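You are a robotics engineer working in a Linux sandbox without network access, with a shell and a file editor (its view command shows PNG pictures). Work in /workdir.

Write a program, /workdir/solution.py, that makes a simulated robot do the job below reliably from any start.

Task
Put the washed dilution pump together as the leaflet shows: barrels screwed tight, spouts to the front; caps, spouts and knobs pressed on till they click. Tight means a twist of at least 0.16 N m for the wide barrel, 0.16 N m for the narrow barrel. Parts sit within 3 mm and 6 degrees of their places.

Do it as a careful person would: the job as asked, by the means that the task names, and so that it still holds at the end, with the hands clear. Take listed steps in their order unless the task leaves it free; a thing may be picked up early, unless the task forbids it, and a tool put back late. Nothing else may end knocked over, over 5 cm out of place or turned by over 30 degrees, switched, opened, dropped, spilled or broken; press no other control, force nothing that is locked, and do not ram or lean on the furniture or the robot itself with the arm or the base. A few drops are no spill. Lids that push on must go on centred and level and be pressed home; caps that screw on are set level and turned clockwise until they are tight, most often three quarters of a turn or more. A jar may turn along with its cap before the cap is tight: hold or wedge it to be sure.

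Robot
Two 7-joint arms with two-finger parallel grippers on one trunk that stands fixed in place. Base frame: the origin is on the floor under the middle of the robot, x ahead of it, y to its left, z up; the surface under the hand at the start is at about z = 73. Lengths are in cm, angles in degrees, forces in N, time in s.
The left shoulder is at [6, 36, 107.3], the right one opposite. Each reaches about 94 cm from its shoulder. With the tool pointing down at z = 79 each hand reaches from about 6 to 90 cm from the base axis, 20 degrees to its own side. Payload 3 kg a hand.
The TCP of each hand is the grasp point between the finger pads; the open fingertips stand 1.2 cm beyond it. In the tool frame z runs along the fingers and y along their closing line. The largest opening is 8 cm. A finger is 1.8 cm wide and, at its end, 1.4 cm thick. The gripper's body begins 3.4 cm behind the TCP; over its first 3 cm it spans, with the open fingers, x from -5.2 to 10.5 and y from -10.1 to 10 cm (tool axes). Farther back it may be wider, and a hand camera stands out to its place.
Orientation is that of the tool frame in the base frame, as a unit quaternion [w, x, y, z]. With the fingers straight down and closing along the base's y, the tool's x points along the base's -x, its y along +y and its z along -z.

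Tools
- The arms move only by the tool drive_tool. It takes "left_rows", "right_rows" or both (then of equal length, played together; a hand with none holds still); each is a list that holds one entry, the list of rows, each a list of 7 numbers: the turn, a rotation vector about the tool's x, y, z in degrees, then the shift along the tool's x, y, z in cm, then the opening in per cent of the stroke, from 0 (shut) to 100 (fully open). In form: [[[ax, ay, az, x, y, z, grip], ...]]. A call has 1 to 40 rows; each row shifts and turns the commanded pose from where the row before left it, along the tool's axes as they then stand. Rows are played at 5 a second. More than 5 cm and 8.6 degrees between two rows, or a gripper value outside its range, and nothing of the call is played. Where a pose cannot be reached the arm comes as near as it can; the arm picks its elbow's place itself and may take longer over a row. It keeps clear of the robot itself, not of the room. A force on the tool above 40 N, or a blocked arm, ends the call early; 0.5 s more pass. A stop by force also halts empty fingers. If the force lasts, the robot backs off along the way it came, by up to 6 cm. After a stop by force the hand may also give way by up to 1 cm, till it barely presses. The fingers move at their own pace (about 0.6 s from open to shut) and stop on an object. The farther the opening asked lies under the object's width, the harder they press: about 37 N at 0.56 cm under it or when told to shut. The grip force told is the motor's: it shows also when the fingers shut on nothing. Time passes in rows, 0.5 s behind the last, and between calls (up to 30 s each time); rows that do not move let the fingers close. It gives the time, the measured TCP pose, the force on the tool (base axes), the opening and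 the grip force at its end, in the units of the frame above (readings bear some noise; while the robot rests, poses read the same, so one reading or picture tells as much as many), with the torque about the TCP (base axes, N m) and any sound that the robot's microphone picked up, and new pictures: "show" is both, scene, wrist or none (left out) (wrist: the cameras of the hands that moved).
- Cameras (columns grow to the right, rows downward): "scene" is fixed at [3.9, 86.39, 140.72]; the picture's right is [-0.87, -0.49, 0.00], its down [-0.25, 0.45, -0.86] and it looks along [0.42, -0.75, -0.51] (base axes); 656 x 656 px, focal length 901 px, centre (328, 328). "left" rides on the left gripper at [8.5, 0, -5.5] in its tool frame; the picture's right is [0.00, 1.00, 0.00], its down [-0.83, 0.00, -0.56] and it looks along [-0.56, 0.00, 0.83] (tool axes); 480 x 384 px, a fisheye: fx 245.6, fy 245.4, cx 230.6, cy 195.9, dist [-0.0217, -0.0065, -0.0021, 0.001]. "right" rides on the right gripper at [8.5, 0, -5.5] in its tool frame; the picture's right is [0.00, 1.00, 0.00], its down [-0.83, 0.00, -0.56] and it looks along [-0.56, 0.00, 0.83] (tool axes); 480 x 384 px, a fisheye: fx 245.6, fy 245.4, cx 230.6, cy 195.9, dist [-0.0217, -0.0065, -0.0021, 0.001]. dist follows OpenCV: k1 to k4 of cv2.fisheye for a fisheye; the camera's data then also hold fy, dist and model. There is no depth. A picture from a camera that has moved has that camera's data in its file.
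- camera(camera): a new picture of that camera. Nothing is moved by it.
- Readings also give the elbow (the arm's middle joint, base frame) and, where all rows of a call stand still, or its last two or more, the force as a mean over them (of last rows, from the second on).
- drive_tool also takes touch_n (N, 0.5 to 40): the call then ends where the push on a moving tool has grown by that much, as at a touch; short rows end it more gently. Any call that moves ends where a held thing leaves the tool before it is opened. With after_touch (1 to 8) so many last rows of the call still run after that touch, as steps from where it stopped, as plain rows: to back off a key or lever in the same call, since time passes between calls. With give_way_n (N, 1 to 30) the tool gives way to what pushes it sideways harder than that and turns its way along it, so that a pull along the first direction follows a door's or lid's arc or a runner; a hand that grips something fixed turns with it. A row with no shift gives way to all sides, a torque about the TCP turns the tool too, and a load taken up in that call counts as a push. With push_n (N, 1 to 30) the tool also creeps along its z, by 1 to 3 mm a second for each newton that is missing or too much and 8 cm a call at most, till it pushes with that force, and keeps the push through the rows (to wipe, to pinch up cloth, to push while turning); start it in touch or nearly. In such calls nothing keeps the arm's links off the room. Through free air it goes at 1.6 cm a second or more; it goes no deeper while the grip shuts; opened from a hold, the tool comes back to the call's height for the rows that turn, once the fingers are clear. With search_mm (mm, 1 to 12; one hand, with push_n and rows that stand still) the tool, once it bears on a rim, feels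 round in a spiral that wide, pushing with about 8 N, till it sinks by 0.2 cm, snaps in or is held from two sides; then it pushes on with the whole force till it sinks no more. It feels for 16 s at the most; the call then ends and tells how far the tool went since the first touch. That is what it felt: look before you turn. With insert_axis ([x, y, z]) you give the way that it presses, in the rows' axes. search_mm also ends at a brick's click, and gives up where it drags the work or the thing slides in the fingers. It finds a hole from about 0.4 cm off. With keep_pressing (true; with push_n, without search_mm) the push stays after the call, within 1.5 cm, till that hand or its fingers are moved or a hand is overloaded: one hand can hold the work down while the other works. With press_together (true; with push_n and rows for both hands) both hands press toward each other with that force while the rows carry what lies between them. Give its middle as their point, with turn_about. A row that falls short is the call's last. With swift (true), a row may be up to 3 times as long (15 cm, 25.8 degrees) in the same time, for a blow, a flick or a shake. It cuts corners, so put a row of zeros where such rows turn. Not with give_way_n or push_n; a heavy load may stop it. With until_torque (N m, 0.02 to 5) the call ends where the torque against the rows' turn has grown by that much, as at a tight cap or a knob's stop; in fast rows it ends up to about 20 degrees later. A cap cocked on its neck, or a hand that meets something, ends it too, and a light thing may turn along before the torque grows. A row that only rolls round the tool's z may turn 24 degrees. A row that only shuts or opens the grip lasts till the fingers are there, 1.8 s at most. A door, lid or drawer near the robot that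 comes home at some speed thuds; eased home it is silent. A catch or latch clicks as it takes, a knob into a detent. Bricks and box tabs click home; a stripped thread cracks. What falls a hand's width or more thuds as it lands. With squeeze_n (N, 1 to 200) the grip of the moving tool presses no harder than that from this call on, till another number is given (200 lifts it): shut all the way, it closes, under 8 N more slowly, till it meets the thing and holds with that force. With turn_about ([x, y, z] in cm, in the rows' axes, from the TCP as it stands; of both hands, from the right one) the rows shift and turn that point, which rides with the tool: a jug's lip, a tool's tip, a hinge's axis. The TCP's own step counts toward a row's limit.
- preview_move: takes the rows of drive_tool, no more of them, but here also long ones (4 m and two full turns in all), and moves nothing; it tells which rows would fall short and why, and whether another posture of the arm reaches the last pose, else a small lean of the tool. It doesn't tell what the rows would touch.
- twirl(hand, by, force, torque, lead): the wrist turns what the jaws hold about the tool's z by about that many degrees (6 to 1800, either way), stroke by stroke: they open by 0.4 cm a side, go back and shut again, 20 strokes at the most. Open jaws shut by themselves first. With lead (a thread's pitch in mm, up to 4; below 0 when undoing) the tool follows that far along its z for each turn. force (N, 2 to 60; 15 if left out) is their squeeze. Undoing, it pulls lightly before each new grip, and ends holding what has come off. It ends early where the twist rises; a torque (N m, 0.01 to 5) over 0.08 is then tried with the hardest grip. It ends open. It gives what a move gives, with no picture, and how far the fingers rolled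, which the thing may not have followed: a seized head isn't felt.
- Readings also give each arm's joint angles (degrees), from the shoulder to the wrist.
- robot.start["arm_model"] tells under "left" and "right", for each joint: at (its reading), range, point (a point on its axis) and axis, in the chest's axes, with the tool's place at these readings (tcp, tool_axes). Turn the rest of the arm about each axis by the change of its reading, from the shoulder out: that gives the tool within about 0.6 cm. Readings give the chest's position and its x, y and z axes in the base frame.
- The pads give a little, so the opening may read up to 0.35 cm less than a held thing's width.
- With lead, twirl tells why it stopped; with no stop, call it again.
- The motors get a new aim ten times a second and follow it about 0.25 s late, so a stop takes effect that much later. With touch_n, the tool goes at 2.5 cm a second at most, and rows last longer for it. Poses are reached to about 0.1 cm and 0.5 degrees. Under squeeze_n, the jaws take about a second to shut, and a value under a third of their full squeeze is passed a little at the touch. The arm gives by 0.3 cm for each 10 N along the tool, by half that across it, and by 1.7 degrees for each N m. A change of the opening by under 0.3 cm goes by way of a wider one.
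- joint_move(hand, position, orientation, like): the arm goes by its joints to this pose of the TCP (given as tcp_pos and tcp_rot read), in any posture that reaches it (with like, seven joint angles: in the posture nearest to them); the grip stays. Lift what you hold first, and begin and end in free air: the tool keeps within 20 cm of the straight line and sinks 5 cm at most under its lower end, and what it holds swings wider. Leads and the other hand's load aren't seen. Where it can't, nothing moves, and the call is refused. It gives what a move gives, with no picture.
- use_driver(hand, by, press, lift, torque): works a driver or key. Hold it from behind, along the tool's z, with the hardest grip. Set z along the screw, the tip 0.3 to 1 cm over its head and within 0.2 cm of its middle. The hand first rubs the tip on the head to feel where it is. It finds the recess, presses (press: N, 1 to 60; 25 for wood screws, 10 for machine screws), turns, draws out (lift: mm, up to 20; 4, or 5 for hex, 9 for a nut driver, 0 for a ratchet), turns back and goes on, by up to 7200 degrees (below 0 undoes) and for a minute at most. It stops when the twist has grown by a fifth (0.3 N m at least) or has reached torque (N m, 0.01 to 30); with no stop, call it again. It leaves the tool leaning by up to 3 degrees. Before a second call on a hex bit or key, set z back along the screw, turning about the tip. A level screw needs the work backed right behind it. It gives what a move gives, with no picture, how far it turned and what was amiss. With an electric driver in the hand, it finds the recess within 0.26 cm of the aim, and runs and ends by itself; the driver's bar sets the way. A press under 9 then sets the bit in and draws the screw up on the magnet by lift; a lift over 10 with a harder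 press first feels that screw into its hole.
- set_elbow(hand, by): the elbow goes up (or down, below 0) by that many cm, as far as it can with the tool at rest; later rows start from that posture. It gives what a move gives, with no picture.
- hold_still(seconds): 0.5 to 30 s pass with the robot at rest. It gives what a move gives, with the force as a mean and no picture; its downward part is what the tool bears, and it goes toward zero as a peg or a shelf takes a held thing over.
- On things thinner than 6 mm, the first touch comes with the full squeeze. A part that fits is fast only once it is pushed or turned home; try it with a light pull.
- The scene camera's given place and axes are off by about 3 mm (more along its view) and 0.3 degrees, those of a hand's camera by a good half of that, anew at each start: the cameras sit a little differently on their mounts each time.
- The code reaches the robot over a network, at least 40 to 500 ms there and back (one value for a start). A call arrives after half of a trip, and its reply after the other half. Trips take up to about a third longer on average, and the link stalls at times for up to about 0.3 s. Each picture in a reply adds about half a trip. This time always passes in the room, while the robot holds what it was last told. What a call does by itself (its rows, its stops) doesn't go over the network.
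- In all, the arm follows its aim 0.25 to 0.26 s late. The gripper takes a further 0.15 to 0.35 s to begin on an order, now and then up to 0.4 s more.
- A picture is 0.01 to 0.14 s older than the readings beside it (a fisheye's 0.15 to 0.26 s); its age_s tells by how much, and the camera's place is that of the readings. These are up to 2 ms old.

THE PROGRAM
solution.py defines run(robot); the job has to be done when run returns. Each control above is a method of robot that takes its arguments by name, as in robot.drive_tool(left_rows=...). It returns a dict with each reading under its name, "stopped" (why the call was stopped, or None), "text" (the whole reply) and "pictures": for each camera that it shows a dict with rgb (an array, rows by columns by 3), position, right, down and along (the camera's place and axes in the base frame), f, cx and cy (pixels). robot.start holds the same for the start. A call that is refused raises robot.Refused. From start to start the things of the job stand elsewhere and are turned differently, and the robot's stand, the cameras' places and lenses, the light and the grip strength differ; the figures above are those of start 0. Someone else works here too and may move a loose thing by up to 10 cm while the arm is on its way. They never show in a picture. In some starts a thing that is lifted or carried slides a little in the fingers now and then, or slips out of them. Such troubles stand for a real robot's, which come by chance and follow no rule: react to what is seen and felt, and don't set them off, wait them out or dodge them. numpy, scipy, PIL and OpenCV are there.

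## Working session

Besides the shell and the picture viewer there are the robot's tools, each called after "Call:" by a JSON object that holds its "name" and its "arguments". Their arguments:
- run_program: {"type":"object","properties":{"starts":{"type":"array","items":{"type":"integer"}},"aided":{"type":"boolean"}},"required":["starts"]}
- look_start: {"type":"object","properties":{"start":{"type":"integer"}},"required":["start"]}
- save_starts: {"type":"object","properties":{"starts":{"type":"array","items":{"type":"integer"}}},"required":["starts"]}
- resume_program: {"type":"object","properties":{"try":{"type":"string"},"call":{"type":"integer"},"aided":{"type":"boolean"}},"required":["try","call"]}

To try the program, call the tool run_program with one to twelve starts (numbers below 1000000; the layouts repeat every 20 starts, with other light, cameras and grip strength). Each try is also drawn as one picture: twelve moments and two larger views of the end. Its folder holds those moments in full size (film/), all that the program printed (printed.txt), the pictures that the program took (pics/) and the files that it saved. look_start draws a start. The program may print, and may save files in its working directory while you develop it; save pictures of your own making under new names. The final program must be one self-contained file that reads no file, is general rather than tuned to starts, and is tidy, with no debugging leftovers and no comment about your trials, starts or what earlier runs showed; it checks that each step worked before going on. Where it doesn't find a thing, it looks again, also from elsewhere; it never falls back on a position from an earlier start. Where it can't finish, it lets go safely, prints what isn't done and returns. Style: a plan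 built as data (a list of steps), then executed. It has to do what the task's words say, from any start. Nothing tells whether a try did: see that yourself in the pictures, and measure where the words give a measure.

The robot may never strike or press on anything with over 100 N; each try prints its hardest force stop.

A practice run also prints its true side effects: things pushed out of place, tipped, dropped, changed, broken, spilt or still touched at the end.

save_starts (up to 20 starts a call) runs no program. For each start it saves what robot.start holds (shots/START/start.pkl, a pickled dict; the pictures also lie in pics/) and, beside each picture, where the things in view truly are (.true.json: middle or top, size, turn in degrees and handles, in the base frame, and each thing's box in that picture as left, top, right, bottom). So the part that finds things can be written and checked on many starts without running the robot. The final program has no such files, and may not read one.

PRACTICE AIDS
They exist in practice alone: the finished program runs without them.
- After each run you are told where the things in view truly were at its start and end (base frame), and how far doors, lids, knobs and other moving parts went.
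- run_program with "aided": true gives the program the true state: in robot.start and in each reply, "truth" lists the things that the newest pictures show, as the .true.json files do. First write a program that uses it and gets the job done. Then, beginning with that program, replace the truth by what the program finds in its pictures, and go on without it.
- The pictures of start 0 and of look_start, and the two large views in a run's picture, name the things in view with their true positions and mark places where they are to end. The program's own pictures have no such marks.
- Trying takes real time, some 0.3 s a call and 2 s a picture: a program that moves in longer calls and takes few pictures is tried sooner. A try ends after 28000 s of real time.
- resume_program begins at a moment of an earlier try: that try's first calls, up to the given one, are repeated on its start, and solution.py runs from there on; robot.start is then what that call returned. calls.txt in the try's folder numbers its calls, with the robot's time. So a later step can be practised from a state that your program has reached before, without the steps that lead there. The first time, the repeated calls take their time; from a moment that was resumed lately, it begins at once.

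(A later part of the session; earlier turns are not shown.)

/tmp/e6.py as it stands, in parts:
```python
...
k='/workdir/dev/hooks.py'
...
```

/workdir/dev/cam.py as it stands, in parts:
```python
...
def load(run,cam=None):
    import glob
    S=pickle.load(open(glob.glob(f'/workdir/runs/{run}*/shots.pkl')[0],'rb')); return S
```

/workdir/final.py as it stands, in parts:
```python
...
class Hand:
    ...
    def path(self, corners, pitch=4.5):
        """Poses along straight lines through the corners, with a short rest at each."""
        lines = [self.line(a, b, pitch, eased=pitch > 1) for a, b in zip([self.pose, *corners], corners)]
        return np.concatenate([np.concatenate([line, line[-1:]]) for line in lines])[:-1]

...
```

Call:
{"name": "run_program", "arguments": {"starts": [600,604,608,613,619,611]}}

```text
start 600: the program ran to its end; ended at 1297 s after 420 calls; force stops 0; side effects: none; picture: runs/037_start600/film.png
truly, at the start (base frame, cm): large valve ball middle [28.8, 16.4, 73.9], turned -174.0 degrees; blue valve cage middle [41.2, 9.0, 74.3], turned 38.0 degrees; wide plunger middle [34.2, 4.6, 77.7], turned -109.0 degrees; small valve ball middle [65.5, -14.4, 74.4], turned 41.0 degrees; orange valve cage middle [77.5, 8.6, 74.3], turned -55.0 degrees; narrow plunger middle [67.7, -17.9, 78.5], turned 176.0 degrees; handle bar middle [71.8, -24.2, 75.2], turned 176.0 degrees; wide barrel middle [59.5, 14.8, 78.0], turned -105.0 degrees; blue barrel cap middle [70.0, 16.5, 73.6], turned -97.0 degrees; spout middle [60.0, 26.3, 77.2], turned -180.0 degrees; red knob middle [55.1, 41.9, 73.9], turned 101.0 degrees; narrow barrel middle [76.2, -18.5, 78.0], turned 176.0 degrees; orange barrel cap middle [69.8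, 1.3, 74.4], turned 45.0 degrees; spout middle [77.8, -10.0, 77.2], turned 176.0 degrees; red knob middle [69.0, -5.1, 74.7], turned 109.0 degrees; blue spray button middle [52.0, 45.0, 83.7], slid to -0.0 (shut 0.0, open 0.5)
truly, at the end (base frame, cm): blue valve cage middle [54.6, -2.5, 79.3], turned 1.0 degrees; wide plunger middle [54.7, -2.5, 85.4], turned 88.0 degrees; narrow plunger middle [54.6, -11.5, 85.4], turned 114.0 degrees; handle bar middle [54.6, -7.0, 88.6], turned -90.0 degrees; wide barrel middle [54.6, -2.5, 82.3], turned 66.0 degrees; blue barrel cap middle [54.6, -2.5, 86.4], turned 179.0 degrees; spout middle [47.3, -11.5, 80.1], turned -89.0 degrees; red knob middle [54.6, -11.5, 90.0], turned 139.0 degrees; narrow barrel middle [54.6, -11.5, 82.3], turned -119.0 degrees; orange barrel cap middle [54.6, -11.5, 86.4], turned -18.0 degrees; spout middle [47.3, -2.5, 80.1], turned -90.0 degrees; red knob middle [54.7, -2.5, 90.0], turned -116.0 degrees; white spray button middle [51.3, -35.5, 83.9], slid to -0.0 (shut 0.0, open 0.5); white spray head middle [51.3, -35.5, 80.7], turned 70.0 degrees; pink spray button middle [58.2, -38.1, 83.7], slid to -0.0 (shut 0.0, open 0.5); pink spray head middle [58.2, -38.1, 80.5], turned -140.0 degrees
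truly, parts that move: blue spray button slides from 0 (shut) to 5 (open) mm: -0 at the start, -0 to -0 on the way, -0 at the end; pink spray button slides from 0 (shut) to 5 (open) mm: -0 at the start, -0 to -0 on the way, -0 at the end; white spray button slides from 0 (shut) to 5 (open) mm: -0 at the start, -0 to -0 on the way, -0 at the end; flip lid of the solution bottle turns from 0 (shut) to 150 (open) degrees: -0 at the start, -0 to -0 on the way, -0 at the end; green spray button slides from 0 (shut) to 5 (open) mm: -0 at the start, -0 to -0 on the way, -0 at the end; purple spray button slides from 0 (shut) to 5 (open) mm: -0 at the start, -0 to -0 on the way, -0 at the end
large ball: in place
  the small ball is not where it was
small ball: in place
blue cage: in place
orange cage: in place
wide barrel: in place
narrow barrel: in place
wide plunger: in place
narrow plunger: in place
blue cap: in place
orange cap: in place
  the spout would not go in
spout: in place
spout: in place
handle bar: in place
knob: in place
knob: in place
the pump is put together

start 604: the program ran to its end; ended at 1596 s after 465 calls; force stops 0; side effects: none; picture: runs/037_start604/film.png
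truly, at the start (base frame, cm): large valve ball middle [34.0, 27.1, 73.9], turned 132.0 degrees; blue valve cage middle [41.2, 18.0, 74.3], turned -36.0 degrees; wide plunger middle [58.2, 36.6, 78.5], turned 94.0 degrees; small valve ball middle [75.3, -0.3, 74.4], turned -153.0 degrees; orange valve cage middle [83.5, -14.8, 74.0], turned 82.0 degrees; narrow plunger middle [68.0, -18.8, 78.5], turned 180.0 degrees; handle bar middle [72.5, -24.8, 75.2], turned 180.0 degrees; wide barrel middle [62.2, 13.7, 78.0], turned -171.0 degrees; blue barrel cap middle [50.4, 37.2, 74.4], turned -76.0 degrees; spout middle [60.2, 25.2, 77.2], turned -179.0 degrees; red knob middle [79.8, 17.2, 73.9], turned -110.0 degrees; narrow barrel middle [76.5, -18.8, 78.0], turned 180.0 degrees; orange barrel cap middle [76.6, 9.7, 73.6], turned -94.0 degrees; spout middle [77.5, -10.2, 77.2], turned 180.0 degrees; red knob middle [66.5, -31.3, 73.9], turned 15.0 degrees; flip lid of the solution bottle middle [74.4, -38.9, 89.3], turned to -0.0 degrees (shut 0.0, open 150.0)
truly, at the end (base frame, cm): blue valve cage middle [54.4, -2.5, 79.3], turned 65.0 degrees; wide plunger middle [54.4, -2.5, 85.4], turned 171.0 degrees; narrow plunger middle [54.5, -11.5, 85.4], turned -130.0 degrees; handle bar middle [54.5, -7.0, 88.6], turned 91.0 degrees; wide barrel middle [54.4, -2.5, 82.3], turned -46.0 degrees; blue barrel cap middle [54.4, -2.5, 86.4], turned -22.0 degrees; spout middle [47.2, -11.6, 80.1], turned -88.0 degrees; red knob middle [54.5, -11.5, 90.0], turned -110.0 degrees; narrow barrel middle [54.5, -11.5, 82.3], turned -131.0 degrees; orange barrel cap middle [54.5, -11.5, 86.4], turned -6.0 degrees; spout middle [47.1, -2.6, 80.1], turned -90.0 degrees; red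 knob middle [54.4, -2.5, 90.0], turned -158.0 degrees; white spray button middle [51.2, -35.5, 83.9], slid to -0.0 (shut 0.0, open 0.5); white spray head middle [51.2, -35.5, 80.7], turned 70.0 degrees; pink spray button middle [58.2, -38.2, 83.7], slid to -0.0 (shut 0.0, open 0.5); pink spray head middle [58.2, -38.2, 80.5], turned -140.0 degrees
truly, parts that move: flip lid of the solution bottle turns from 0 (shut) to 150 (open) degrees: -0 at the start, -0 to -0 on the way, -0 at the end; blue spray button slides from 0 (shut) to 5 (open) mm: -0 at the start, -0 to -0 on the way, -0 at the end; white spray button slides from 0 (shut) to 5 (open) mm: -0 at the start, -0 to -0 on the way, -0 at the end; green spray button slides from 0 (shut) to 5 (open) mm: -0 at the start, -0 to -0 on the way, -0 at the end; dip tube of the white head turns from -32 (shut) to 32 (open) degrees: -0.1 at the start, -0.1 to -0.1 on the way, -0.1 at the end; purple spray button slides from 0 (shut) to 5 (open) mm: -0 at the start, -0 to -0 on the way, -0 at the end; dip tube of the purple head turns from -32 (shut) to 32 (open) degrees: -0.1 at the start, -0.1 to -0.1 on the way, -0.1 at the end; pink spray button slides from 0 (shut) to 5 (open) mm: -0 at the start, -0 to -0 on the way, -0 at the end
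large ball: in place
small ball: in place
blue cage: in place
orange cage: in place
wide barrel: in place
narrow barrel: in place
  the wide plunger slipped from the fingers
  the fingers did not get the wide plunger
  the fingers did not get the wide plunger
  the left hand did not get there: stopped in row 19 (left hand): the force on the tool changed by as much as was asked; the commanded pose now lies on the row's line, as far along as the tool got
  the fingers did not get the wide plunger
wide plunger: in place
narrow plunger: in place
blue cap: in place
orange cap: in place
spout: in place
spout: in place
handle bar: in place
knob: in place
knob: in place
the pump is put together

start 608: the program ran to its end; ended at 1051 s after 350 calls; force stops 0; side effects: none; picture: runs/037_start608/film.png
truly, at the start (base frame, cm): large valve ball middle [80.6, 7.8, 73.9], turned 149.0 degrees; blue valve cage middle [49.3, 40.8, 74.3], turned -84.0 degrees; wide plunger middle [59.6, 37.8, 78.5], turned -108.0 degrees; small valve ball middle [68.2, 0.5, 74.4], turned 29.0 degrees; orange valve cage middle [64.4, -31.5, 74.3], turned 123.0 degrees; narrow plunger middle [68.0, -18.8, 78.5], turned 180.0 degrees; handle bar middle [72.5, -24.8, 75.2], turned 180.0 degrees; wide barrel middle [62.5, 10.6, 78.0], turned 40.0 degrees; blue barrel cap middle [52.1, 28.0, 74.4], turned 119.0 degrees; spout middle [60.1, 26.3, 77.2], turned -174.0 degrees; red knob middle [49.4, 9.9, 74.7], turned -121.0 degrees; narrow barrel middle [76.5, -18.8, 78.0], turned 180.0 degrees; orange barrel cap middle [63.1, -8.8, 74.4], turned -69.0 degrees; spout middle [77.5, -10.2, 77.2], turned 180.0 degrees; red knob middle [81.1, -20.2, 74.7], turned 105.0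 degrees; flip lid of the solution bottle middle [74.4, -38.9, 89.3], turned to -0.0 degrees (shut 0.0, open 150.0)
truly, at the end (base frame, cm): blue valve cage middle [54.6, -2.6, 79.3], turned 138.0 degrees; wide plunger middle [54.5, -2.5, 85.4], turned -173.0 degrees; orange valve cage middle [54.6, -11.5, 79.3], turned 25.0 degrees; narrow plunger middle [54.5, -11.6, 85.4], turned -36.0 degrees; handle bar middle [54.5, -7.0, 88.6], turned -90.0 degrees; wide barrel middle [54.5, -2.5, 82.3], turned -37.0 degrees; blue barrel cap middle [54.5, -2.5, 86.4], turned 160.0 degrees; spout middle [47.2, -11.5, 80.1], turned -90.0 degrees; red knob middle [54.5, -2.6, 90.0], turned 23.0 degrees; narrow barrel middle [54.5, -11.5, 82.3], turned 129.0 degrees; orange barrel cap middle [54.5, -11.5, 86.4], turned -64.0 degrees; spout middle [47.2, -2.5, 80.1], turned -90.0 degrees; red knob middle [54.5, -11.5, 90.0], turned -150.0 degrees; white spray button middle [51.2, -35.5, 83.9], slid to -0.0 (shut 0.0, open 0.5); white spray head middle [51.2, -35.5, 80.7], turned 70.0 degrees; pink spray button middle [58.2, -38.2, 83.7], slid to -0.0 (shut 0.0, open 0.5)
truly, parts that move: flip lid of the solution bottle turns from 0 (shut) to 150 (open) degrees: -0 at the start, -0 to -0 on the way, -0 at the end; blue spray button slides from 0 (shut) to 5 (open) mm: -0 at the start, -0 to -0 on the way, -0 at the end; white spray button slides from 0 (shut) to 5 (open) mm: -0 at the start, -0 to -0 on the way, -0 at the end; green spray button slides from 0 (shut) to 5 (open) mm: -0 at the start, -0 to -0 on the way, -0 at the end; pink spray button slides from 0 (shut) to 5 (open) mm: -0 at the start, -0 to -0 on the way, -0 at the end; purple spray button slides from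 0 (shut) to 5 (open) mm: -0 at the start, -0 to -0 on the way, -0 at the end
large ball: in place
small ball: in place
blue cage: in place
orange cage: in place
wide barrel: in place
narrow barrel: in place
wide plunger: in place
narrow plunger: in place
blue cap: in place
orange cap: in place
spout: in place
spout: in place
handle bar: in place
knob: in place
knob: in place
the pump is put together

start 613: the program ran to its end; ended at 1003 s after 327 calls; force stops 0; side effects: none; picture: runs/037_start613/film.png
truly, at the start (base frame, cm): large valve ball middle [44.6, 32.1, 73.9], turned 150.0 degrees; blue valve cage middle [63.7, 32.0, 75.1], turned -45.0 degrees; wide plunger middle [54.8, 4.7, 78.5], turned 20.0 degrees; small valve ball middle [67.8, 0.3, 73.6], turned 114.0 degrees; orange valve cage middle [85.7, 1.0, 74.3], turned 70.0 degrees; narrow plunger middle [72.8, -24.7, 78.5], turned -177.0 degrees; handle bar middle [77.6, -30.5, 75.2], turned -177.0 degrees; wide barrel middle [63.3, 9.8, 78.0], turned 57.0 degrees; blue barrel cap middle [81.4, 9.4, 73.6], turned 113.0 degrees; spout middle [65.0, 21.3, 77.2], turned 180.0 degrees; red knob middle [56.8, 20.5, 74.7], turned -81.0 degrees; narrow barrel middle [81.3, -24.3, 78.0], turned -177.0 degrees; orange barrel cap middle [76.9, -16.5, 74.4], turned 178.0 degrees; spout middle [81.9, -15.7, 77.2], turned -177.0 degrees; red knob middle [70.3, -5.9, 74.7], turned -171.0 degrees; white spray button middle [56.2, -40.5, 83.9], slid to -0.0 (shut 0.0, open 0.5)
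truly, at the end (base frame, cm): blue valve cage middle [59.6, -7.6, 79.3], turned 84.0 degrees; wide plunger middle [59.5, -7.6, 85.4], turned 174.0 degrees; narrow plunger middle [59.6, -16.6, 85.4], turned 86.0 degrees; handle bar middle [59.6, -12.1, 88.6], turned -90.0 degrees; wide barrel middle [59.6, -7.5, 82.3], turned -105.0 degrees; blue barrel cap middle [59.6, -7.5, 86.4], turned -116.0 degrees; spout middle [52.2, -16.6, 80.1], turned -89.0 degrees; red knob middle [59.6, -16.6, 90.0], turned -80.0 degrees; narrow barrel middle [59.6, -16.5, 82.3], turned 112.0 degrees; orange barrel cap middle [59.6, -16.5, 86.4], turned -61.0 degrees; spout middle [52.3, -7.5, 80.1], turned -90.0 degrees; red knob middle [59.5, -7.6, 90.0], turned 80.0 degrees; white spray button middle [56.2, -40.5, 83.9], slid to -0.0 (shut 0.0, open 0.5); blue spray button middle [57.0, 40.0, 83.7], slid to -0.0 (shut 0.0, open 0.5); white spray head middle [56.2, -40.5, 80.7], turned 70.0 degrees; blue spray head middle [57.0, 40.0, 80.5], turned 0.0 degrees
truly, parts that move: white spray button slides from 0 (shut) to 5 (open) mm: -0 at the start, -0 to -0 on the way, -0 at the end; blue spray button slides from 0 (shut) to 5 (open) mm: -0 at the start, -0 to -0 on the way, -0 at the end; green spray button slides from 0 (shut) to 5 (open) mm: -0 at the start, -0 to -0 on the way, -0 at the end; flip lid of the solution bottle turns from 0 (shut) to 150 (open) degrees: -0 at the start, -0 to -0 on the way, -0 at the end; purple spray button slides from 0 (shut) to 5 (open) mm: -0 at the start, -0 to -0 on the way, -0 at the end
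large ball: in place
small ball: in place
blue cage: in place
orange cage: in place
wide barrel: in place
narrow barrel: in place
wide plunger: in place
narrow plunger: in place
blue cap: in place
orange cap: in place
spout: in place
spout: in place
handle bar: in place
knob: in place
knob: in place
the pump is put together

start 619: the program ran to its end; ended at 1000 s after 328 calls; force stops 0; side effects: none; picture: runs/037_start619/film.png
truly, at the start (base frame, cm): large valve ball middle [36.2, 31.6, 73.9], turned 167.0 degrees; blue valve cage middle [44.9, 13.1, 74.3], turned -167.0 degrees; wide plunger middle [83.5, 0.6, 77.7], turned -84.0 degrees; small valve ball middle [70.9, -4.1, 74.4], turned -175.0 degrees; orange valve cage middle [76.2, 2.3, 74.3], turned 32.0 degrees; narrow plunger middle [73.0, -23.8, 78.5], turned 180.0 degrees; handle bar middle [77.5, -29.8, 75.2], turned 180.0 degrees; wide barrel middle [66.4, 7.2, 78.0], turned -173.0 degrees; blue barrel cap middle [61.6, 32.5, 74.4], turned -3.0 degrees; spout middle [65.9, 22.8, 77.2], turned -177.0 degrees; red knob middle [53.2, 6.9, 74.7], turned 105.0 degrees; narrow barrel middle [81.5, -23.8, 78.0], turned 180.0 degrees; orange barrel cap middle [68.0, -24.4, 74.3], turned -92.0 degrees; spout middle [82.5, -15.2, 77.2], turned 180.0 degrees; red knob middle [71.4, -12.9, 74.7], turned -38.0 degrees; white spray button middle [56.2, -40.5, 83.9], slid to -0.0 (shut 0.0, open 0.5)
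truly, at the end (base frame, cm): blue valve cage middle [59.6, -7.5, 79.3], turned 72.0 degrees; wide plunger middle [59.6, -7.5, 85.4], turned 113.0 degrees; orange valve cage middle [59.6, -16.5, 79.3], turned 178.0 degrees; narrow plunger middle [59.6, -16.5, 85.4], turned -140.0 degrees; handle bar middle [59.7, -12.0, 88.6], turned 90.0 degrees; wide barrel middle [59.6, -7.5, 82.3], turned -111.0 degrees; blue barrel cap middle [59.6, -7.5, 86.4], turned 88.0 degrees; spout middle [52.2, -16.5, 80.1], turned -89.0 degrees; red knob middle [59.6, -16.5, 90.0], turned 133.0 degrees; narrow barrel middle [59.6, -16.5, 82.3], turned -127.0 degrees; orange barrel cap middle [59.6, -16.5, 86.4], turned -88.0 degrees; spout middle [52.3, -7.5, 80.1], turned -90.0 degrees; red knob middle [59.6, -7.5, 90.0], turned -135.0 degrees; white spray button middle [56.2, -40.5, 83.9], slid to -0.0 (shut 0.0, open 0.5); blue spray button middle [57.0, 40.0, 83.7], slid to -0.0 (shut 0.0, open 0.5); white spray head middle [56.2, -40.5, 80.7], turned 70.0 degrees
truly, parts that move: white spray button slides from 0 (shut) to 5 (open) mm: -0 at the start, -0 to -0 on the way, -0 at the end; blue spray button slides from 0 (shut) to 5 (open) mm: -0 at the start, -0 to -0 on the way, -0 at the end; green spray button slides from 0 (shut) to 5 (open) mm: -0 at the start, -0 to -0 on the way, -0 at the end; flip lid of the solution bottle turns from 0 (shut) to 150 (open) degrees: -0 at the start, -0 to -0 on the way, -0 at the end; purple spray button slides from 0 (shut) to 5 (open) mm: -0 at the start, -0 to -0 on the way, -0 at the end
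large ball: in place
small ball: in place
blue cage: in place
orange cage: in place
wide barrel: in place
narrow barrel: in place
wide plunger: in place
narrow plunger: in place
blue cap: in place
orange cap: in place
spout: in place
spout: in place
handle bar: in place
knob: in place
knob: in place
the pump is put together

start 611: the program ran to its end; ended at 1001 s after 346 calls; force stops 0; side effects: none; picture: runs/037_start611/film.png
truly, at the start (base frame, cm): large valve ball middle [50.2, 9.8, 74.7], turned -13.0 degrees; blue valve cage middle [56.3, 34.4, 75.1], turned 140.0 degrees; wide plunger middle [73.3, 16.5, 77.7], turned -132.0 degrees; small valve ball middle [82.5, -2.0, 73.6], turned -145.0 degrees; orange valve cage middle [63.1, 3.3, 74.3], turned 170.0 degrees; narrow plunger middle [68.0, -18.8, 78.5], turned 180.0 degrees; handle bar middle [72.5, -24.8, 75.2], turned 180.0 degrees; wide barrel middle [62.5, 12.9, 78.0], turned -43.0 degrees; blue barrel cap middle [38.8, 30.5, 73.6], turned 10.0 degrees; spout middle [61.0, 25.0, 77.2], turned 178.0 degrees; red knob middle [38.0, 0.8, 73.9], turned 66.0 degrees; narrow barrel middle [76.5, -18.8, 78.0], turned 180.0 degrees; orange barrel cap middle [71.9, 0.7, 74.4], turned 106.0 degrees; spout middle [77.5, -10.2, 77.2], turned 180.0 degrees; red knob middle [81.4, 5.4, 73.9], turned 36.0 degrees; purple spray button middle [63.9, -37.3, 83.7], slid to -0.0 (shut 0.0, open 0.5)
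truly, at the end (base frame, cm): wide plunger middle [54.5, -2.5, 85.4], turned -34.0 degrees; orange valve cage middle [54.5, -11.6, 79.3], turned -148.0 degrees; narrow plunger middle [54.6, -11.6, 85.4], turned 180.0 degrees; handle bar middle [54.6, -7.0, 88.6], turned 90.0 degrees; wide barrel middle [54.6, -2.5, 82.3], turned 65.0 degrees; blue barrel cap middle [54.6, -2.5, 86.4], turned 80.0 degrees; spout middle [47.2, -11.5, 80.1], turned -90.0 degrees; red knob middle [54.5, -2.5, 90.0], turned 141.0 degrees; narrow barrel middle [54.6, -11.5, 82.3], turned -116.0 degrees; orange barrel cap middle [54.6, -11.5, 86.4], turned 51.0 degrees; spout middle [47.3, -2.5, 80.1], turned -90.0 degrees; red knob middle [54.6, -11.6, 90.0], turned -79.0 degrees; white spray button middle [51.2, -35.5, 83.9], slid to -0.0 (shut 0.0, open 0.5); white spray head middle [51.2, -35.5, 80.7], turned 70.0 degrees; pink spray button middle [58.2, -38.2, 83.7], slid to -0.0 (shut 0.0, open 0.5); pink spray head middle [58.2, -38.2, 80.5], turned -140.0 degrees
truly, parts that move: purple spray button slides from 0 (shut) to 5 (open) mm: -0 at the start, -0 to -0 on the way, -0 at the end; flip lid of the solution bottle turns from 0 (shut) to 150 (open) degrees: -0 at the start, -0 to -0 on the way, -0 at the end; blue spray button slides from 0 (shut) to 5 (open) mm: -0 at the start, -0 to -0 on the way, -0 at the end; white spray button slides from 0 (shut) to 5 (open) mm: -0 at the start, -0 to -0 on the way, -0 at the end; green spray button slides from 0 (shut) to 5 (open) mm: -0 at the start, -0 to -0 on the way, -0 at the end; dip tube of the white head turns from -32 (shut) to 32 (open) degrees: -0.1 at the start, -0.1 to -0.1 on the way, -0.1 at the end; pink spray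 button slides from 0 (shut) to 5 (open) mm: -0 at the start, -0 to -0 on the way, -0 at the end
large ball: in place
small ball: in place
blue cage: in place
orange cage: in place
wide barrel: in place
narrow barrel: in place
wide plunger: in place
narrow plunger: in place
blue cap: in place
orange cap: in place
spout: in place
spout: in place
  the fingers did not get the handle bar
handle bar: in place
knob: in place
knob: in place
the pump is put together
```

```bash
cd /workdir; ls runs/037_start604 runs/037_start604/film; ls runs/037_start604/pics | wc -l; cat runs/037_start604/calls.txt | head -30
```

```text
runs/037_start604:
calls.txt
film
film.png
pics
printed.txt
solution.py

runs/037_start604/film:
00_0s.png
01_66s.png
02_114s.png
03_169s.png
04_242s.png
05_343s.png
06_434s.png
07_708s.png
08_982s.png
09_1210s.png
10_1417s.png
11_1596s.png
270
1 1.0 s drive_tool
2 4.3 s drive_tool
3 7.8 s drive_tool
4 11.4 s drive_tool
5 14.9 s drive_tool
6 21.8 s drive_tool
7 25.3 s drive_tool
8 53.0 s joint_move
9 58.9 s joint_move
10 61.6 s joint_move
11 62.7 s drive_tool
12 66.3 s joint_move
13 67.5 s drive_tool
14 70.9 s joint_move
15 72.0 s drive_tool
16 78.7 s joint_move
17 81.6 s joint_move
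18 82.8 s drive_tool
19 86.3 s joint_move
20 87.5 s drive_tool
21 91.0 s joint_move
22 92.1 s drive_tool
23 103.8 s joint_move
24 104.9 s drive_tool
25 107.1 s joint_move
26 108.2 s drive_tool
27 114.0 s joint_move
28 116.0 s drive_tool
29 119.5 s drive_tool
30 121.1 s drive_tool
```

View /workdir/runs/037_start604/film.png

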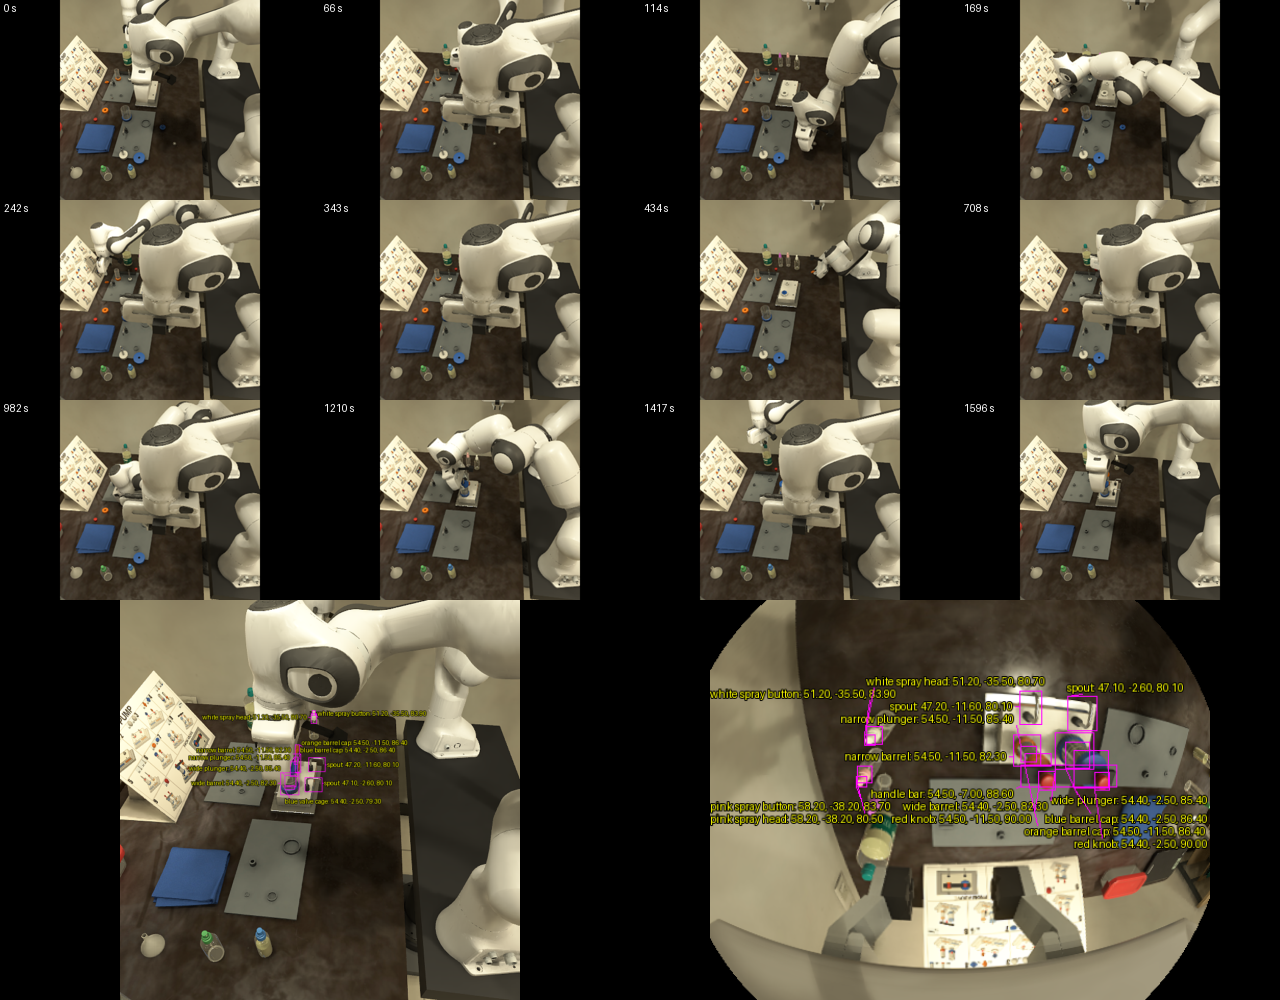

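```bash
cd /workdir; ls runs/037_start604/pics | head -12; cat dev/rs.py | head -60; cat dev/py; f=$(ls runs/037_start604/pics/*.json | head -5 | tail -1); echo $f; cat $f; grep -n "def project" -A22 solution.py | head -60
```

```text
000_left.json
000_left.png
000_right.json
000_right.png
000_scene.json
000_scene.png
002_left.json
002_left.png
002_right.json
002_right.png
003_left.json
003_left.png
# restore a run's state offline
import sys; sys.path.insert(0,'/workdir/dev')
from sv import *
class Fake:
    Refused=Exception
    def __init__(s,st): s.start=st
def restore(run,k=-1):
    S=load(run); states,records=pickle.load(open(rundir(run)+'/states.pkl','rb')); st=states[k]
    F=Fitter(Fake(S[0]),PLAN); W=F.world
    W.leaflet=st.get('leaflet'); W.base,W.table,W.clutter,W.heights=st['base'],st['table'],st['clutter'],st['heights']; W.mats=[(MAT,m) for m in st['mats']]
    for p,(a,b,c,d) in zip(W.parts,st['parts']): p.pose,p.last_seen,p.fitted,p.dropped=a,b,c,d
    cams=F.link.cameras
    for h,m in st['mounts'].items():
        cams[h]=Camera(S[0]['pictures'][h]); cams[h].correct(m)
    def V(idx): return [views_of([S[i]],cams,(h,))[0] for i,h in idx]
    return F,W,F.planner,S,V,states,records
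def topmap(W,low,high,k=20,out='v/a.png',extra=()):
    im=np.zeros((int((high[0]-low[0])*k),int((high[1]-low[1])*k),3),np.uint8)
    def px(p): return (int((high[1]-p[1])*k),int((high[0]-p[0])*k))
    for p in W.clutter[np.argsort(W.clutter[:,2])]:
        c=int(np.clip((p[2]-W.table)*20+50,0,255)); cv2.circle(im,px(p),int(k*.45),(0,c//2,c),-1)
        if k>=20: cv2.putText(im,f'{p[2]-W.table:.0f}',(px(p)[0]-6,px(p)[1]+4),0,.35,(255,255,255))
    for s,P in W.solids()+W.mats+list(extra):
        for p in carry(P,s.skin): cv2.circle(im,px(p),1,(0,255,0),-1)
    cv2.imwrite(out,im)
SURVEYS={**{s:'014' for s in (1,3,4,6,7,10,11,12)},**{s:'015' for s in (13,15,16,17,18,19)},5:'011',0:'016',2:'016',8:'010',9:'016'}
def survey_views(s):
    S=load(f'{SURVEYS[s]}_start{s}'); cams={}
    return S,views_of(S,cams)[2:14]
def true_things(s,k): return [t for t in start_truth(s) if t['name']==NAMES.get(k.name,k.name)]
def save_world(W,f): pickle.dump((W.base,W.table,[m[1] for m in W.mats],W.clutter,W.heights,[p.pose for p in W.parts],W.leaflet),open(f,'wb'))
def load_world(s):
    S=load(f'{SURVEYS[s]}_start{s}'); F=Fitter(Fake(S[0]),PLAN); W=F.world
    W.base,W.table,m,W.clutter,W.heights,poses,W.leaflet=pickle.load(open(f'v/w{s}.pkl','rb')); W.mats=[(MAT,a) for a in m]
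    for p,q in zip(W.parts,poses):
        if q is not None: W.put(p,q)
    return F,W,F.planner
def at_shot(F,S,i):
    F.link.reading.update({k:v for k,v in S[i].items() if k!='pictures'})
def true_world(s,upto=0):
    F,W,P=load_world(s)
    for p in W.parts:
        T=true_things(s,p.kind); T=min(T,key=lambda t:length(t['centre']-p.middle))
        if length(T['centre']-p.middle)>1.5 or abs(T['tilt']-tilt_of(p.pose))>12 and not p.kind.is_ball or p.kind.is_ball:
            R=turn(Z,T['yaw'])@turn(Y,T['tilt'])
            if p.kind is BAR_KIND: R=turn(Z,T['yaw'])
            W.put(p,pose_of(np.array(T['centre'])-R@p.kind.shape.middle,R))
    for step,p in list(zip(PLAN,W.parts))[:upto]: p.pose,p.fitted=W.base@step.home,True
    return F,W,P
def why(P,part,bold=False):
    """counts of tool poses left after each check"""
    rate,cheap=P.rate,P.cheapest; log=[]
    def r(hands,tools,o,pts):
        c=rate(hands,tools,o,pts); f,b=P.hand_room(tools,o,pts) if len(tools) else (np.zeros(0),)*2
        log.append([len(tools),int((f>.12).sum()),int(((f>.12)&(b>.375)).sum())]+[int(np.isfinite(v).sum()) for v in c.values()]); return c
    P.rate=r; H=P.holds(part,bold); P.rate=rate
    print('poses, fingers ok, body ok, left, right:',np.sum(log,0),'holds',[(h.hand.side,round(h.cost,1)) for h in H[:5]])
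    return H

import json
#!/bin/bash
cd /workdir; OMP_NUM_THREADS=1 OPENBLAS_NUM_THREADS=1 PYTHONPATH=$PYTHONPATH:/workdir python3 "$@"
runs/037_start604/pics/002_right.json
{"position": [34.15, -7.9, 112.76], "right": [0.0004, 1.0, 0.0018], "down": [0.9432, -0.001, 0.3321], "along": [0.3321, 0.0015, -0.9432], "f": 245.6, "cx": 230.6, "cy": 195.9, "fy": 245.4, "dist": [-0.0217, -0.0065, -0.0021, 0.001], "model": "fisheye", "age_s": 0.234}408:    def project(self, local):
409-        radius = np.hypot(local[..., 0], local[..., 1]) + 1e-9
410-        scale = self.bend(np.arctan2(radius, local[..., 2])) / radius
411-        return local[..., :2] * scale[..., None] * self.focal + self.centre
412-
413-    def unproject(self, pixels):
414-        flat = (pixels - self.centre) / self.focal
415-        angles = np.linspace(0, 1.5, 300)
416-        angle = np.interp(np.linalg.norm(flat, axis=-1), self.bend(angles), angles)[..., None]
417-        return np.concatenate([unit(flat) * np.sin(angle), np.cos(angle)], -1)
418-
419-
420-def sample(image, pixels):
421-    """Values of an image at pixel positions; nothing outside it."""
422-    flat = np.asarray(pixels, np.float32).reshape(-1, 2)
423-    padded = np.zeros((-(-max(len(flat), 1) // 1000) * 1000, 2), np.float32)
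424-    padded[:len(flat)] = flat
425-    values = cv2.remap(image, padded.reshape(-1, 1000, 2), None, cv2.INTER_LINEAR)
426-    return values.reshape(len(padded), -1)[:len(flat)].reshape(pixels.shape[:-1] + image.shape[2:])
427-
428-
429-def blur(image, sigma):
430-    return cv2.GaussianBlur(image, (0, 0), sigma)
--
455:    def project(self, points):
456-        pose = self.pose
457-        return self.camera.project((points - pose[:3, 3]) @ pose[:3, :3])
458-
459-    @property
460-    @functools.lru_cache(maxsize=14)
461-    def rgb(self):
462-        return blur(self.pixels.astype(np.float32), 0.6)
463-
464-    @functools.cached_property
465-    def depth(self):
466-        """How far each square of four pixels sees before the robot's own hand is in the way."""
467-        width, height = self.camera.size
468-        local = self.camera.unproject(grid(np.arange(0.5, height, 2), np.arange(0.5, width, 2))[:, ::-1])
469-        to_tool = inverse(self.tool) @ self.pose
470-        far = gripper_shape(round(self.opening, 1)).meet(to_tool[:3, 3], local @ to_tool[:3, :3].T)
471-        far = np.where(local[:, 2] > np.cos(self.LENS_ANGLE), np.minimum(far, 1e3), 0).astype(np.float32)
472-        return ndimage.minimum_filter(far.reshape(-1, (width + 1) // 2), 3, mode="constant")
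473-
474-    def depth_at(self, pixels):
475-        column, row = np.moveaxis(np.clip(np.rint(pixels), 0, self.camera.size - 1).astype(int) // 2, -1, 0)
476-        return self.depth[row, column]
477-
```

```bash
cd /workdir; sed -n '/^PLAN/,$p' solution.py | head -170; cat runs/036_start518/printed.txt
```

```text
PLAN = [
    Step(LARGE_BALL, WIDE, mouth=6.2, entry=6.0, seat=3.0, play=0.9, clearness=0.35),
    Step(SMALL_BALL, NARROW, mouth=6.2, entry=6.3, seat=3.6, play=0.9, clearness=0.35),
    Step(BLUE_CAGE, WIDE, mouth=6.2, entry=5.0, seat=5.0, play=0.6),
    Step(ORANGE_CAGE, NARROW, mouth=6.2, entry=5.0, seat=5.0, play=0.6),
    Step(WIDE_BARREL, WIDE, mouth=7.7, entry=5.9, seat=5.0, finish="screw"),
    Step(NARROW_BARREL, NARROW, mouth=7.7, entry=5.9, seat=5.0, finish="screw"),
    Step(WIDE_PLUNGER, WIDE, mouth=13.5, entry=7.8, seat=7.7, play=1.2, shows=STEM, clearness=0.17),
    Step(NARROW_PLUNGER, NARROW, mouth=13.5, entry=7.8, seat=7.7, play=1.2, shows=STEM, clearness=0.17),
    Step(BLUE_CAP, WIDE, mouth=17.05, entry=12.7, seat=12.7, finish="click"),
    Step(ORANGE_CAP, NARROW, mouth=17.05, entry=12.7, seat=12.7, finish="click"),
    Step(SPOUT_KIND, (-3.7, 4.5), mouth=5.0, entry=3.85, seat=3.85, finish="click", yaw=180),
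    Step(SPOUT_KIND, (-3.7, -4.5), mouth=5.0, entry=3.85, seat=3.85, finish="click", yaw=180),
    Step(BAR_KIND, (1.7, 0.0), mouth=17.05, entry=15.2, seat=15.2, yaw=90, shows=Shape(BAR.pieces, pitch=0.4)),
    Step(KNOB_KIND, WIDE, mouth=17.05, entry=16.0, seat=16.0, finish="click"),
    Step(KNOB_KIND, NARROW, mouth=17.05, entry=16.0, seat=16.0, finish="click"),
]


def run(robot):
    fitter, left = Fitter(robot, PLAN), list(PLAN)
    try:
        fitter.prepare()
        while left and fitter.carry_out(left[0]):
            print(f"{left.pop(0).kind.name}: in place")
        fitter.stand_clear()
    except FAULTS as trouble:
        print(trouble)
    print("not done: " + ", ".join(step.kind.name for step in left) if left else "the pump is put together")
  there is no room to take the knob
large ball: in place
small ball: in place
  the blue cage has been moved
blue cage: in place
orange cage: in place
  the wide barrel can't be gripped from above
wide barrel: in place
narrow barrel: in place
wide plunger: in place
narrow plunger: in place
blue cap: in place
orange cap: in place
  the spout can't be put there as it is held
spout: in place
spout: in place
handle bar: in place
knob: in place
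knob: in place
the pump is put together
```

```bash
cd /workdir; cat > /tmp/balls.py <<'E'
import json,glob,os,re,cv2,numpy as np
necks={'037_start600':(54.6,-2.5,-11.5),'037_start604':(54.5,-2.5,-11.5),'037_start608':(54.6,-2.5,-11.5),'037_start613':(59.6,-7.5,-16.5),'037_start619':(59.6,-7.5,-16.5),'037_start611':(54.6,-2.5,-11.5)}
def proj(c,p):
    d=np.array(p)-c['position']; l=np.array([d@c['right'],d@c['down'],d@c['along']])
    r=np.hypot(l[0],l[1]); t=np.arctan2(r,l[2]); k=c['dist']; b=t*(1+k[0]*t**2+k[1]*t**4+k[2]*t**6+k[3]*t**8)
    return np.array([l[0]/r*b*c['f']+c['cx'],l[1]/r*b*c['fy']+c['cy']]),np.linalg.norm(d),np.degrees(np.arctan2(np.hypot(d[0],d[1]),-d[2]))
for run in sorted(glob.glob('runs/03[67]_*')):
    name=os.path.basename(run)
    cams=[(f,json.load(open(f))) for f in sorted(glob.glob(run+'/pics/*.json')) if 'scene' not in f and 'true' not in f]
    for x,y1,y2 in ((54.7,-2.5,-11.5),(59.7,-7.5,-16.5)):
        out=[]
        for y in (y1,y2):
            out.append([(os.path.basename(f)[:5],int(proj(c,(x,y,77.5))[2])) for f,c in cams if int(os.path.basename(f)[:3])<130 and proj(c,(x,y,77.5))[2]<9 and proj(c,(x,y,77.5))[1]<30])
        print(name,x,out)
E
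python3 /tmp/balls.py
```

```text
036_start502 54.7 [[('098_l', 7), ('104_l', 4)], [('075_l', 7), ('081_l', 5)]]
036_start502 59.7 [[('084_l', 3)], []]
036_start506 54.7 [[], [('058_l', 3), ('072_l', 7), ('077_l', 5)]]
036_start506 59.7 [[], [('099_l', 7)]]
036_start509 54.7 [[('058_l', 0)], [('060_l', 5), ('085_r', 0)]]
036_start509 59.7 [[], []]
036_start510 54.7 [[('053_l', 0)], [('078_r', 0)]]
036_start510 59.7 [[], [('059_r', 8), ('116_l', 6), ('120_l', 5)]]
036_start512 54.7 [[('056_l', 0)], [('088_r', 0)]]
036_start512 59.7 [[], []]
036_start516 54.7 [[('025_l', 7)], []]
036_start516 59.7 [[], []]
036_start517 54.7 [[('026_l', 7)], []]
036_start517 59.7 [[], []]
036_start518 54.7 [[], []]
036_start518 59.7 [[], []]
037_start600 54.7 [[('057_l', 0)], [('109_r', 0)]]
037_start600 59.7 [[], []]
037_start604 54.7 [[('056_l', 0), ('071_l', 2), ('076_l', 1)], [('078_l', 0)]]
037_start604 59.7 [[], []]
037_start608 54.7 [[('054_l', 0), ('070_l', 1), ('074_l', 1)], [('077_l', 0)]]
037_start608 59.7 [[], []]
037_start611 54.7 [[('059_l', 0)], [('105_r', 0)]]
037_start611 59.7 [[], []]
037_start613 54.7 [[], [('111_l', 8)]]
037_start613 59.7 [[('056_l', 0)], [('085_r', 0)]]
037_start619 54.7 [[], []]
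037_start619 59.7 [[('058_l', 0)], [('080_r', 0)]]
```

```bash
cd /workdir; for f in runs/037_start600/pics/057_left runs/037_start600/pics/109_right runs/037_start604/pics/078_left runs/037_start619/pics/080_right runs/036_start509/pics/085_right; do python3 -c "
import json;c=json.load(open('$f.json'));print(c['position'],c['along'])"; done
```

```text
[54.6, -2.61, 94.07] [-0.0024, -0.0012, -1.0]
[54.57, -11.67, 94.65] [0.0086, -0.0015, -1.0]
[54.78, -11.57, 94.62] [-0.0065, -0.0003, -1.0]
[59.65, -16.6, 94.61] [0.002, 0.0064, -1.0]
[54.49, -11.6, 94.6] [0.007, -0.0007, -1.0]
```

```bash
cd /workdir; cat > /tmp/balls.py <<'E'
import json,glob,os,cv2,numpy as np
tiles=[]
for run in sorted(glob.glob('runs/03[67]_*')):
    got=[]
    for f in sorted(glob.glob(run+'/pics/*.json')):
        if 'scene' in f or 'true' in f: continue
        c=json.load(open(f))
        if c['along'][2]<-0.999 and 93.5<c['position'][2]<95.2: got.append((f,c))
    print(run,[(os.path.basename(f)[:5],c['position']) for f,c in got])
    for f,c in got[:3]:
        im=cv2.imread(f[:-5]+'.png'); x,y=int(c['cx']),int(c['cy'])
        t=cv2.resize(im[y-30:y+30,x-30:x+30],(200,200),interpolation=cv2.INTER_CUBIC)
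        cv2.putText(t,run[-3:]+' '+os.path.basename(f)[:5],(3,14),0,.5,(0,0,255),1); tiles.append(t)
while len(tiles)%6: tiles.append(np.zeros((200,200,3),np.uint8))
cv2.imwrite('v/balls_last14.png',np.vstack([np.hstack(tiles[i:i+6]) for i in range(0,len(tiles),6)]))
E
python3 /tmp/balls.py
```

```text
runs/036_start502 [('058_l', [59.4, 2.39, 94.08]), ('084_l', [59.4, -6.63, 94.7])]
runs/036_start506 [('058_l', [54.78, -12.56, 94.06]), ('079_l', [54.79, -21.52, 94.66])]
runs/036_start509 [('058_l', [54.51, -2.59, 94.01]), ('085_r', [54.49, -11.6, 94.6])]
runs/036_start510 [('053_l', [54.63, -2.66, 94.06]), ('078_r', [54.69, -11.66, 94.63])]
runs/036_start512 [('056_l', [54.72, -2.43, 94.01]), ('088_r', [54.69, -11.36, 94.61]), ('456_r', [76.49, -30.71, 95.0])]
runs/036_start516 [('054_l', [64.69, -2.39, 94.07]), ('079_l', [64.74, -11.42, 94.65])]
runs/036_start517 [('081_l', [64.54, -2.31, 94.09]), ('111_r', [64.56, -11.41, 94.69])]
runs/036_start518 [('187_l', [77.07, 10.49, 94.05]), ('209_l', [76.79, 19.67, 94.59]), ('214_l', [84.98, -4.69, 94.29])]
runs/037_start600 [('057_l', [54.6, -2.61, 94.07]), ('109_r', [54.57, -11.67, 94.65])]
runs/037_start604 [('056_l', [54.76, -2.55, 94.03]), ('078_l', [54.78, -11.57, 94.62])]
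runs/037_start608 [('054_l', [54.67, -2.28, 94.03]), ('077_l', [54.72, -11.41, 94.65])]
runs/037_start611 [('059_l', [54.55, -2.43, 94.0]), ('105_r', [54.5, -11.46, 94.64])]
runs/037_start613 [('056_l', [59.62, -7.67, 94.02]), ('085_r', [59.63, -16.69, 94.57])]
runs/037_start619 [('058_l', [59.8, -7.64, 94.05]), ('080_r', [59.65, -16.6, 94.61])]
```

View /workdir/v/balls_last14.png

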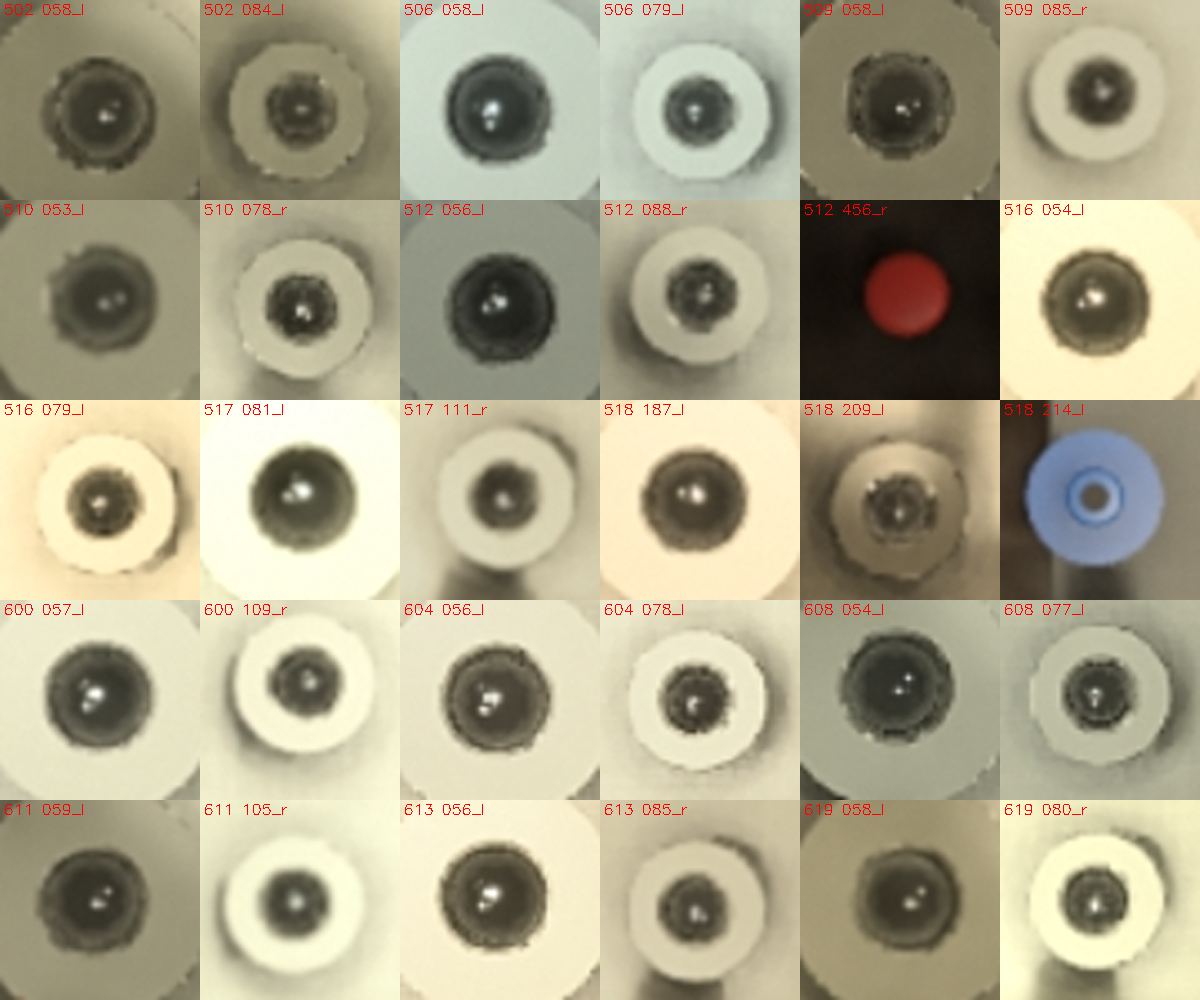

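```bash
cd /workdir; grep -n "TIGHT\|until_torque\|twirl" solution.py; grep -n "def screw" -A42 solution.py | head -90; grep -n "touch_n" solution.py; python3 - <<'E'
import glob,cv2,numpy as np
T=[]
for r in sorted(glob.glob('runs/03[67]_*')):
    im=cv2.imread(r+'/film.png')[600:1000,120:520]; cv2.putText(im,r[-3:],(5,25),0,.8,(0,0,255),2); T.append(im)
while len(T)%4: T.append(np.zeros_like(T[0]))
cv2.imwrite('v/ends_last14.png',np.vstack([np.hstack(T[i:i+4]) for i in range(0,len(T),4)]))
E
cmp solution.py runs/037_start604/solution.py && cmp solution.py runs/036_start518/solution.py && echo unchanged; grep -n "open(\|pickle\|truth\|imwrite\|\.save" solution.py
```

```text
2070:TIGHT = 0.25                # N m, with a margin over what counts as tight
2400:            reply = self.link.call("twirl", hand=hand.side, by=1300, force=30, torque=TIGHT, lead=THREAD)
2406:                self.link.call("twirl", hand=hand.side, by=-rolled - 90, force=30, lead=-THREAD)
2383:    def screw(self, step):
2384-        hold, hand = self.hold, self.hold.hand
2385-        barrel = self.world.base @ step.entered
2386-        along = inverse(hand.pose) @ barrel
2387-        if length(along[:2, 3]) > 0.2 or tilt_of(along) < 178:
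2388-            self.let_go()
2389-            hold.part.pose = barrel
2390-            upright = [h for h in self.planner.holds(hold.part) if h.hand is hand and tilt_of(h.inside) > 179 and h.inside[2, 3] > 5]
2391-            if not upright:
2392-                raise Trouble(f"the {step.kind.name} can't be gripped from above")
2393-            self.withdraw(hand)
2394-            self.world.follow_base([self.hover(upright[0])])
2395-            barrel = self.world.base @ step.entered
2396-            self.grasp(upright[0], barrel @ inverse(hold.part.pose) @ upright[0].tool)
2397-        hand.push_down(5, rows=3)
2398-        self.hold, hold.part.pose, rolled = None, barrel, 0.0
2399-        for _ in range(2):
2400-            reply = self.link.call("twirl", hand=hand.side, by=1300, force=30, torque=TIGHT, lead=THREAD)
2401-            rolled += float(reply.get("fingers rolled") or 0)
2402-            hand.grip = 100 * hand.opening / STROKE
2403-            if "rose to the torque" in reply["text"]:
2404-                if rolled > 700:
2405-                    return
2406-                self.link.call("twirl", hand=hand.side, by=-rolled - 90, force=30, lead=-THREAD)
2407-                hand.open_to(hold.grip.opening)
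2408-                break
2409-        raise Trouble(f"the {step.kind.name} did not come tight")
2410-
2411-    def inspect(self, step, part, hands):
2412-        """Whether close views show the part in its place. A ball shows only from straight above."""
2413-        target, views = carry(self.world.base @ step.home, 2 * Z), []
2414-        for distance in (16, 19) if step.kind.is_ball else (19, 19, 22):
2415-            views.append(self.look(hands, target, distance, views, without=[part], side=Z if step.kind.is_ball else None))
2416-            self.world.follow_base(views[-1:])
2417-            if self.world.seated(step, views[-1]):
2418-                return True
2419-        return False
2420-
2421-    # ---- one step
2422-
2423-    def put_aside(self, part, views, sweeps=(0,)):
2424-        hold, _ = self.planner.choose(part, [None], sweeps=sweeps)
2425-        if hold is None:
1329:        return self.go(target, pitch=pitch, touch_n=touch, **options)
2250:        if not hand.go(backed(tool), tool, pitch=0.5, touch_n=4).get("stopped"):
unchanged
```

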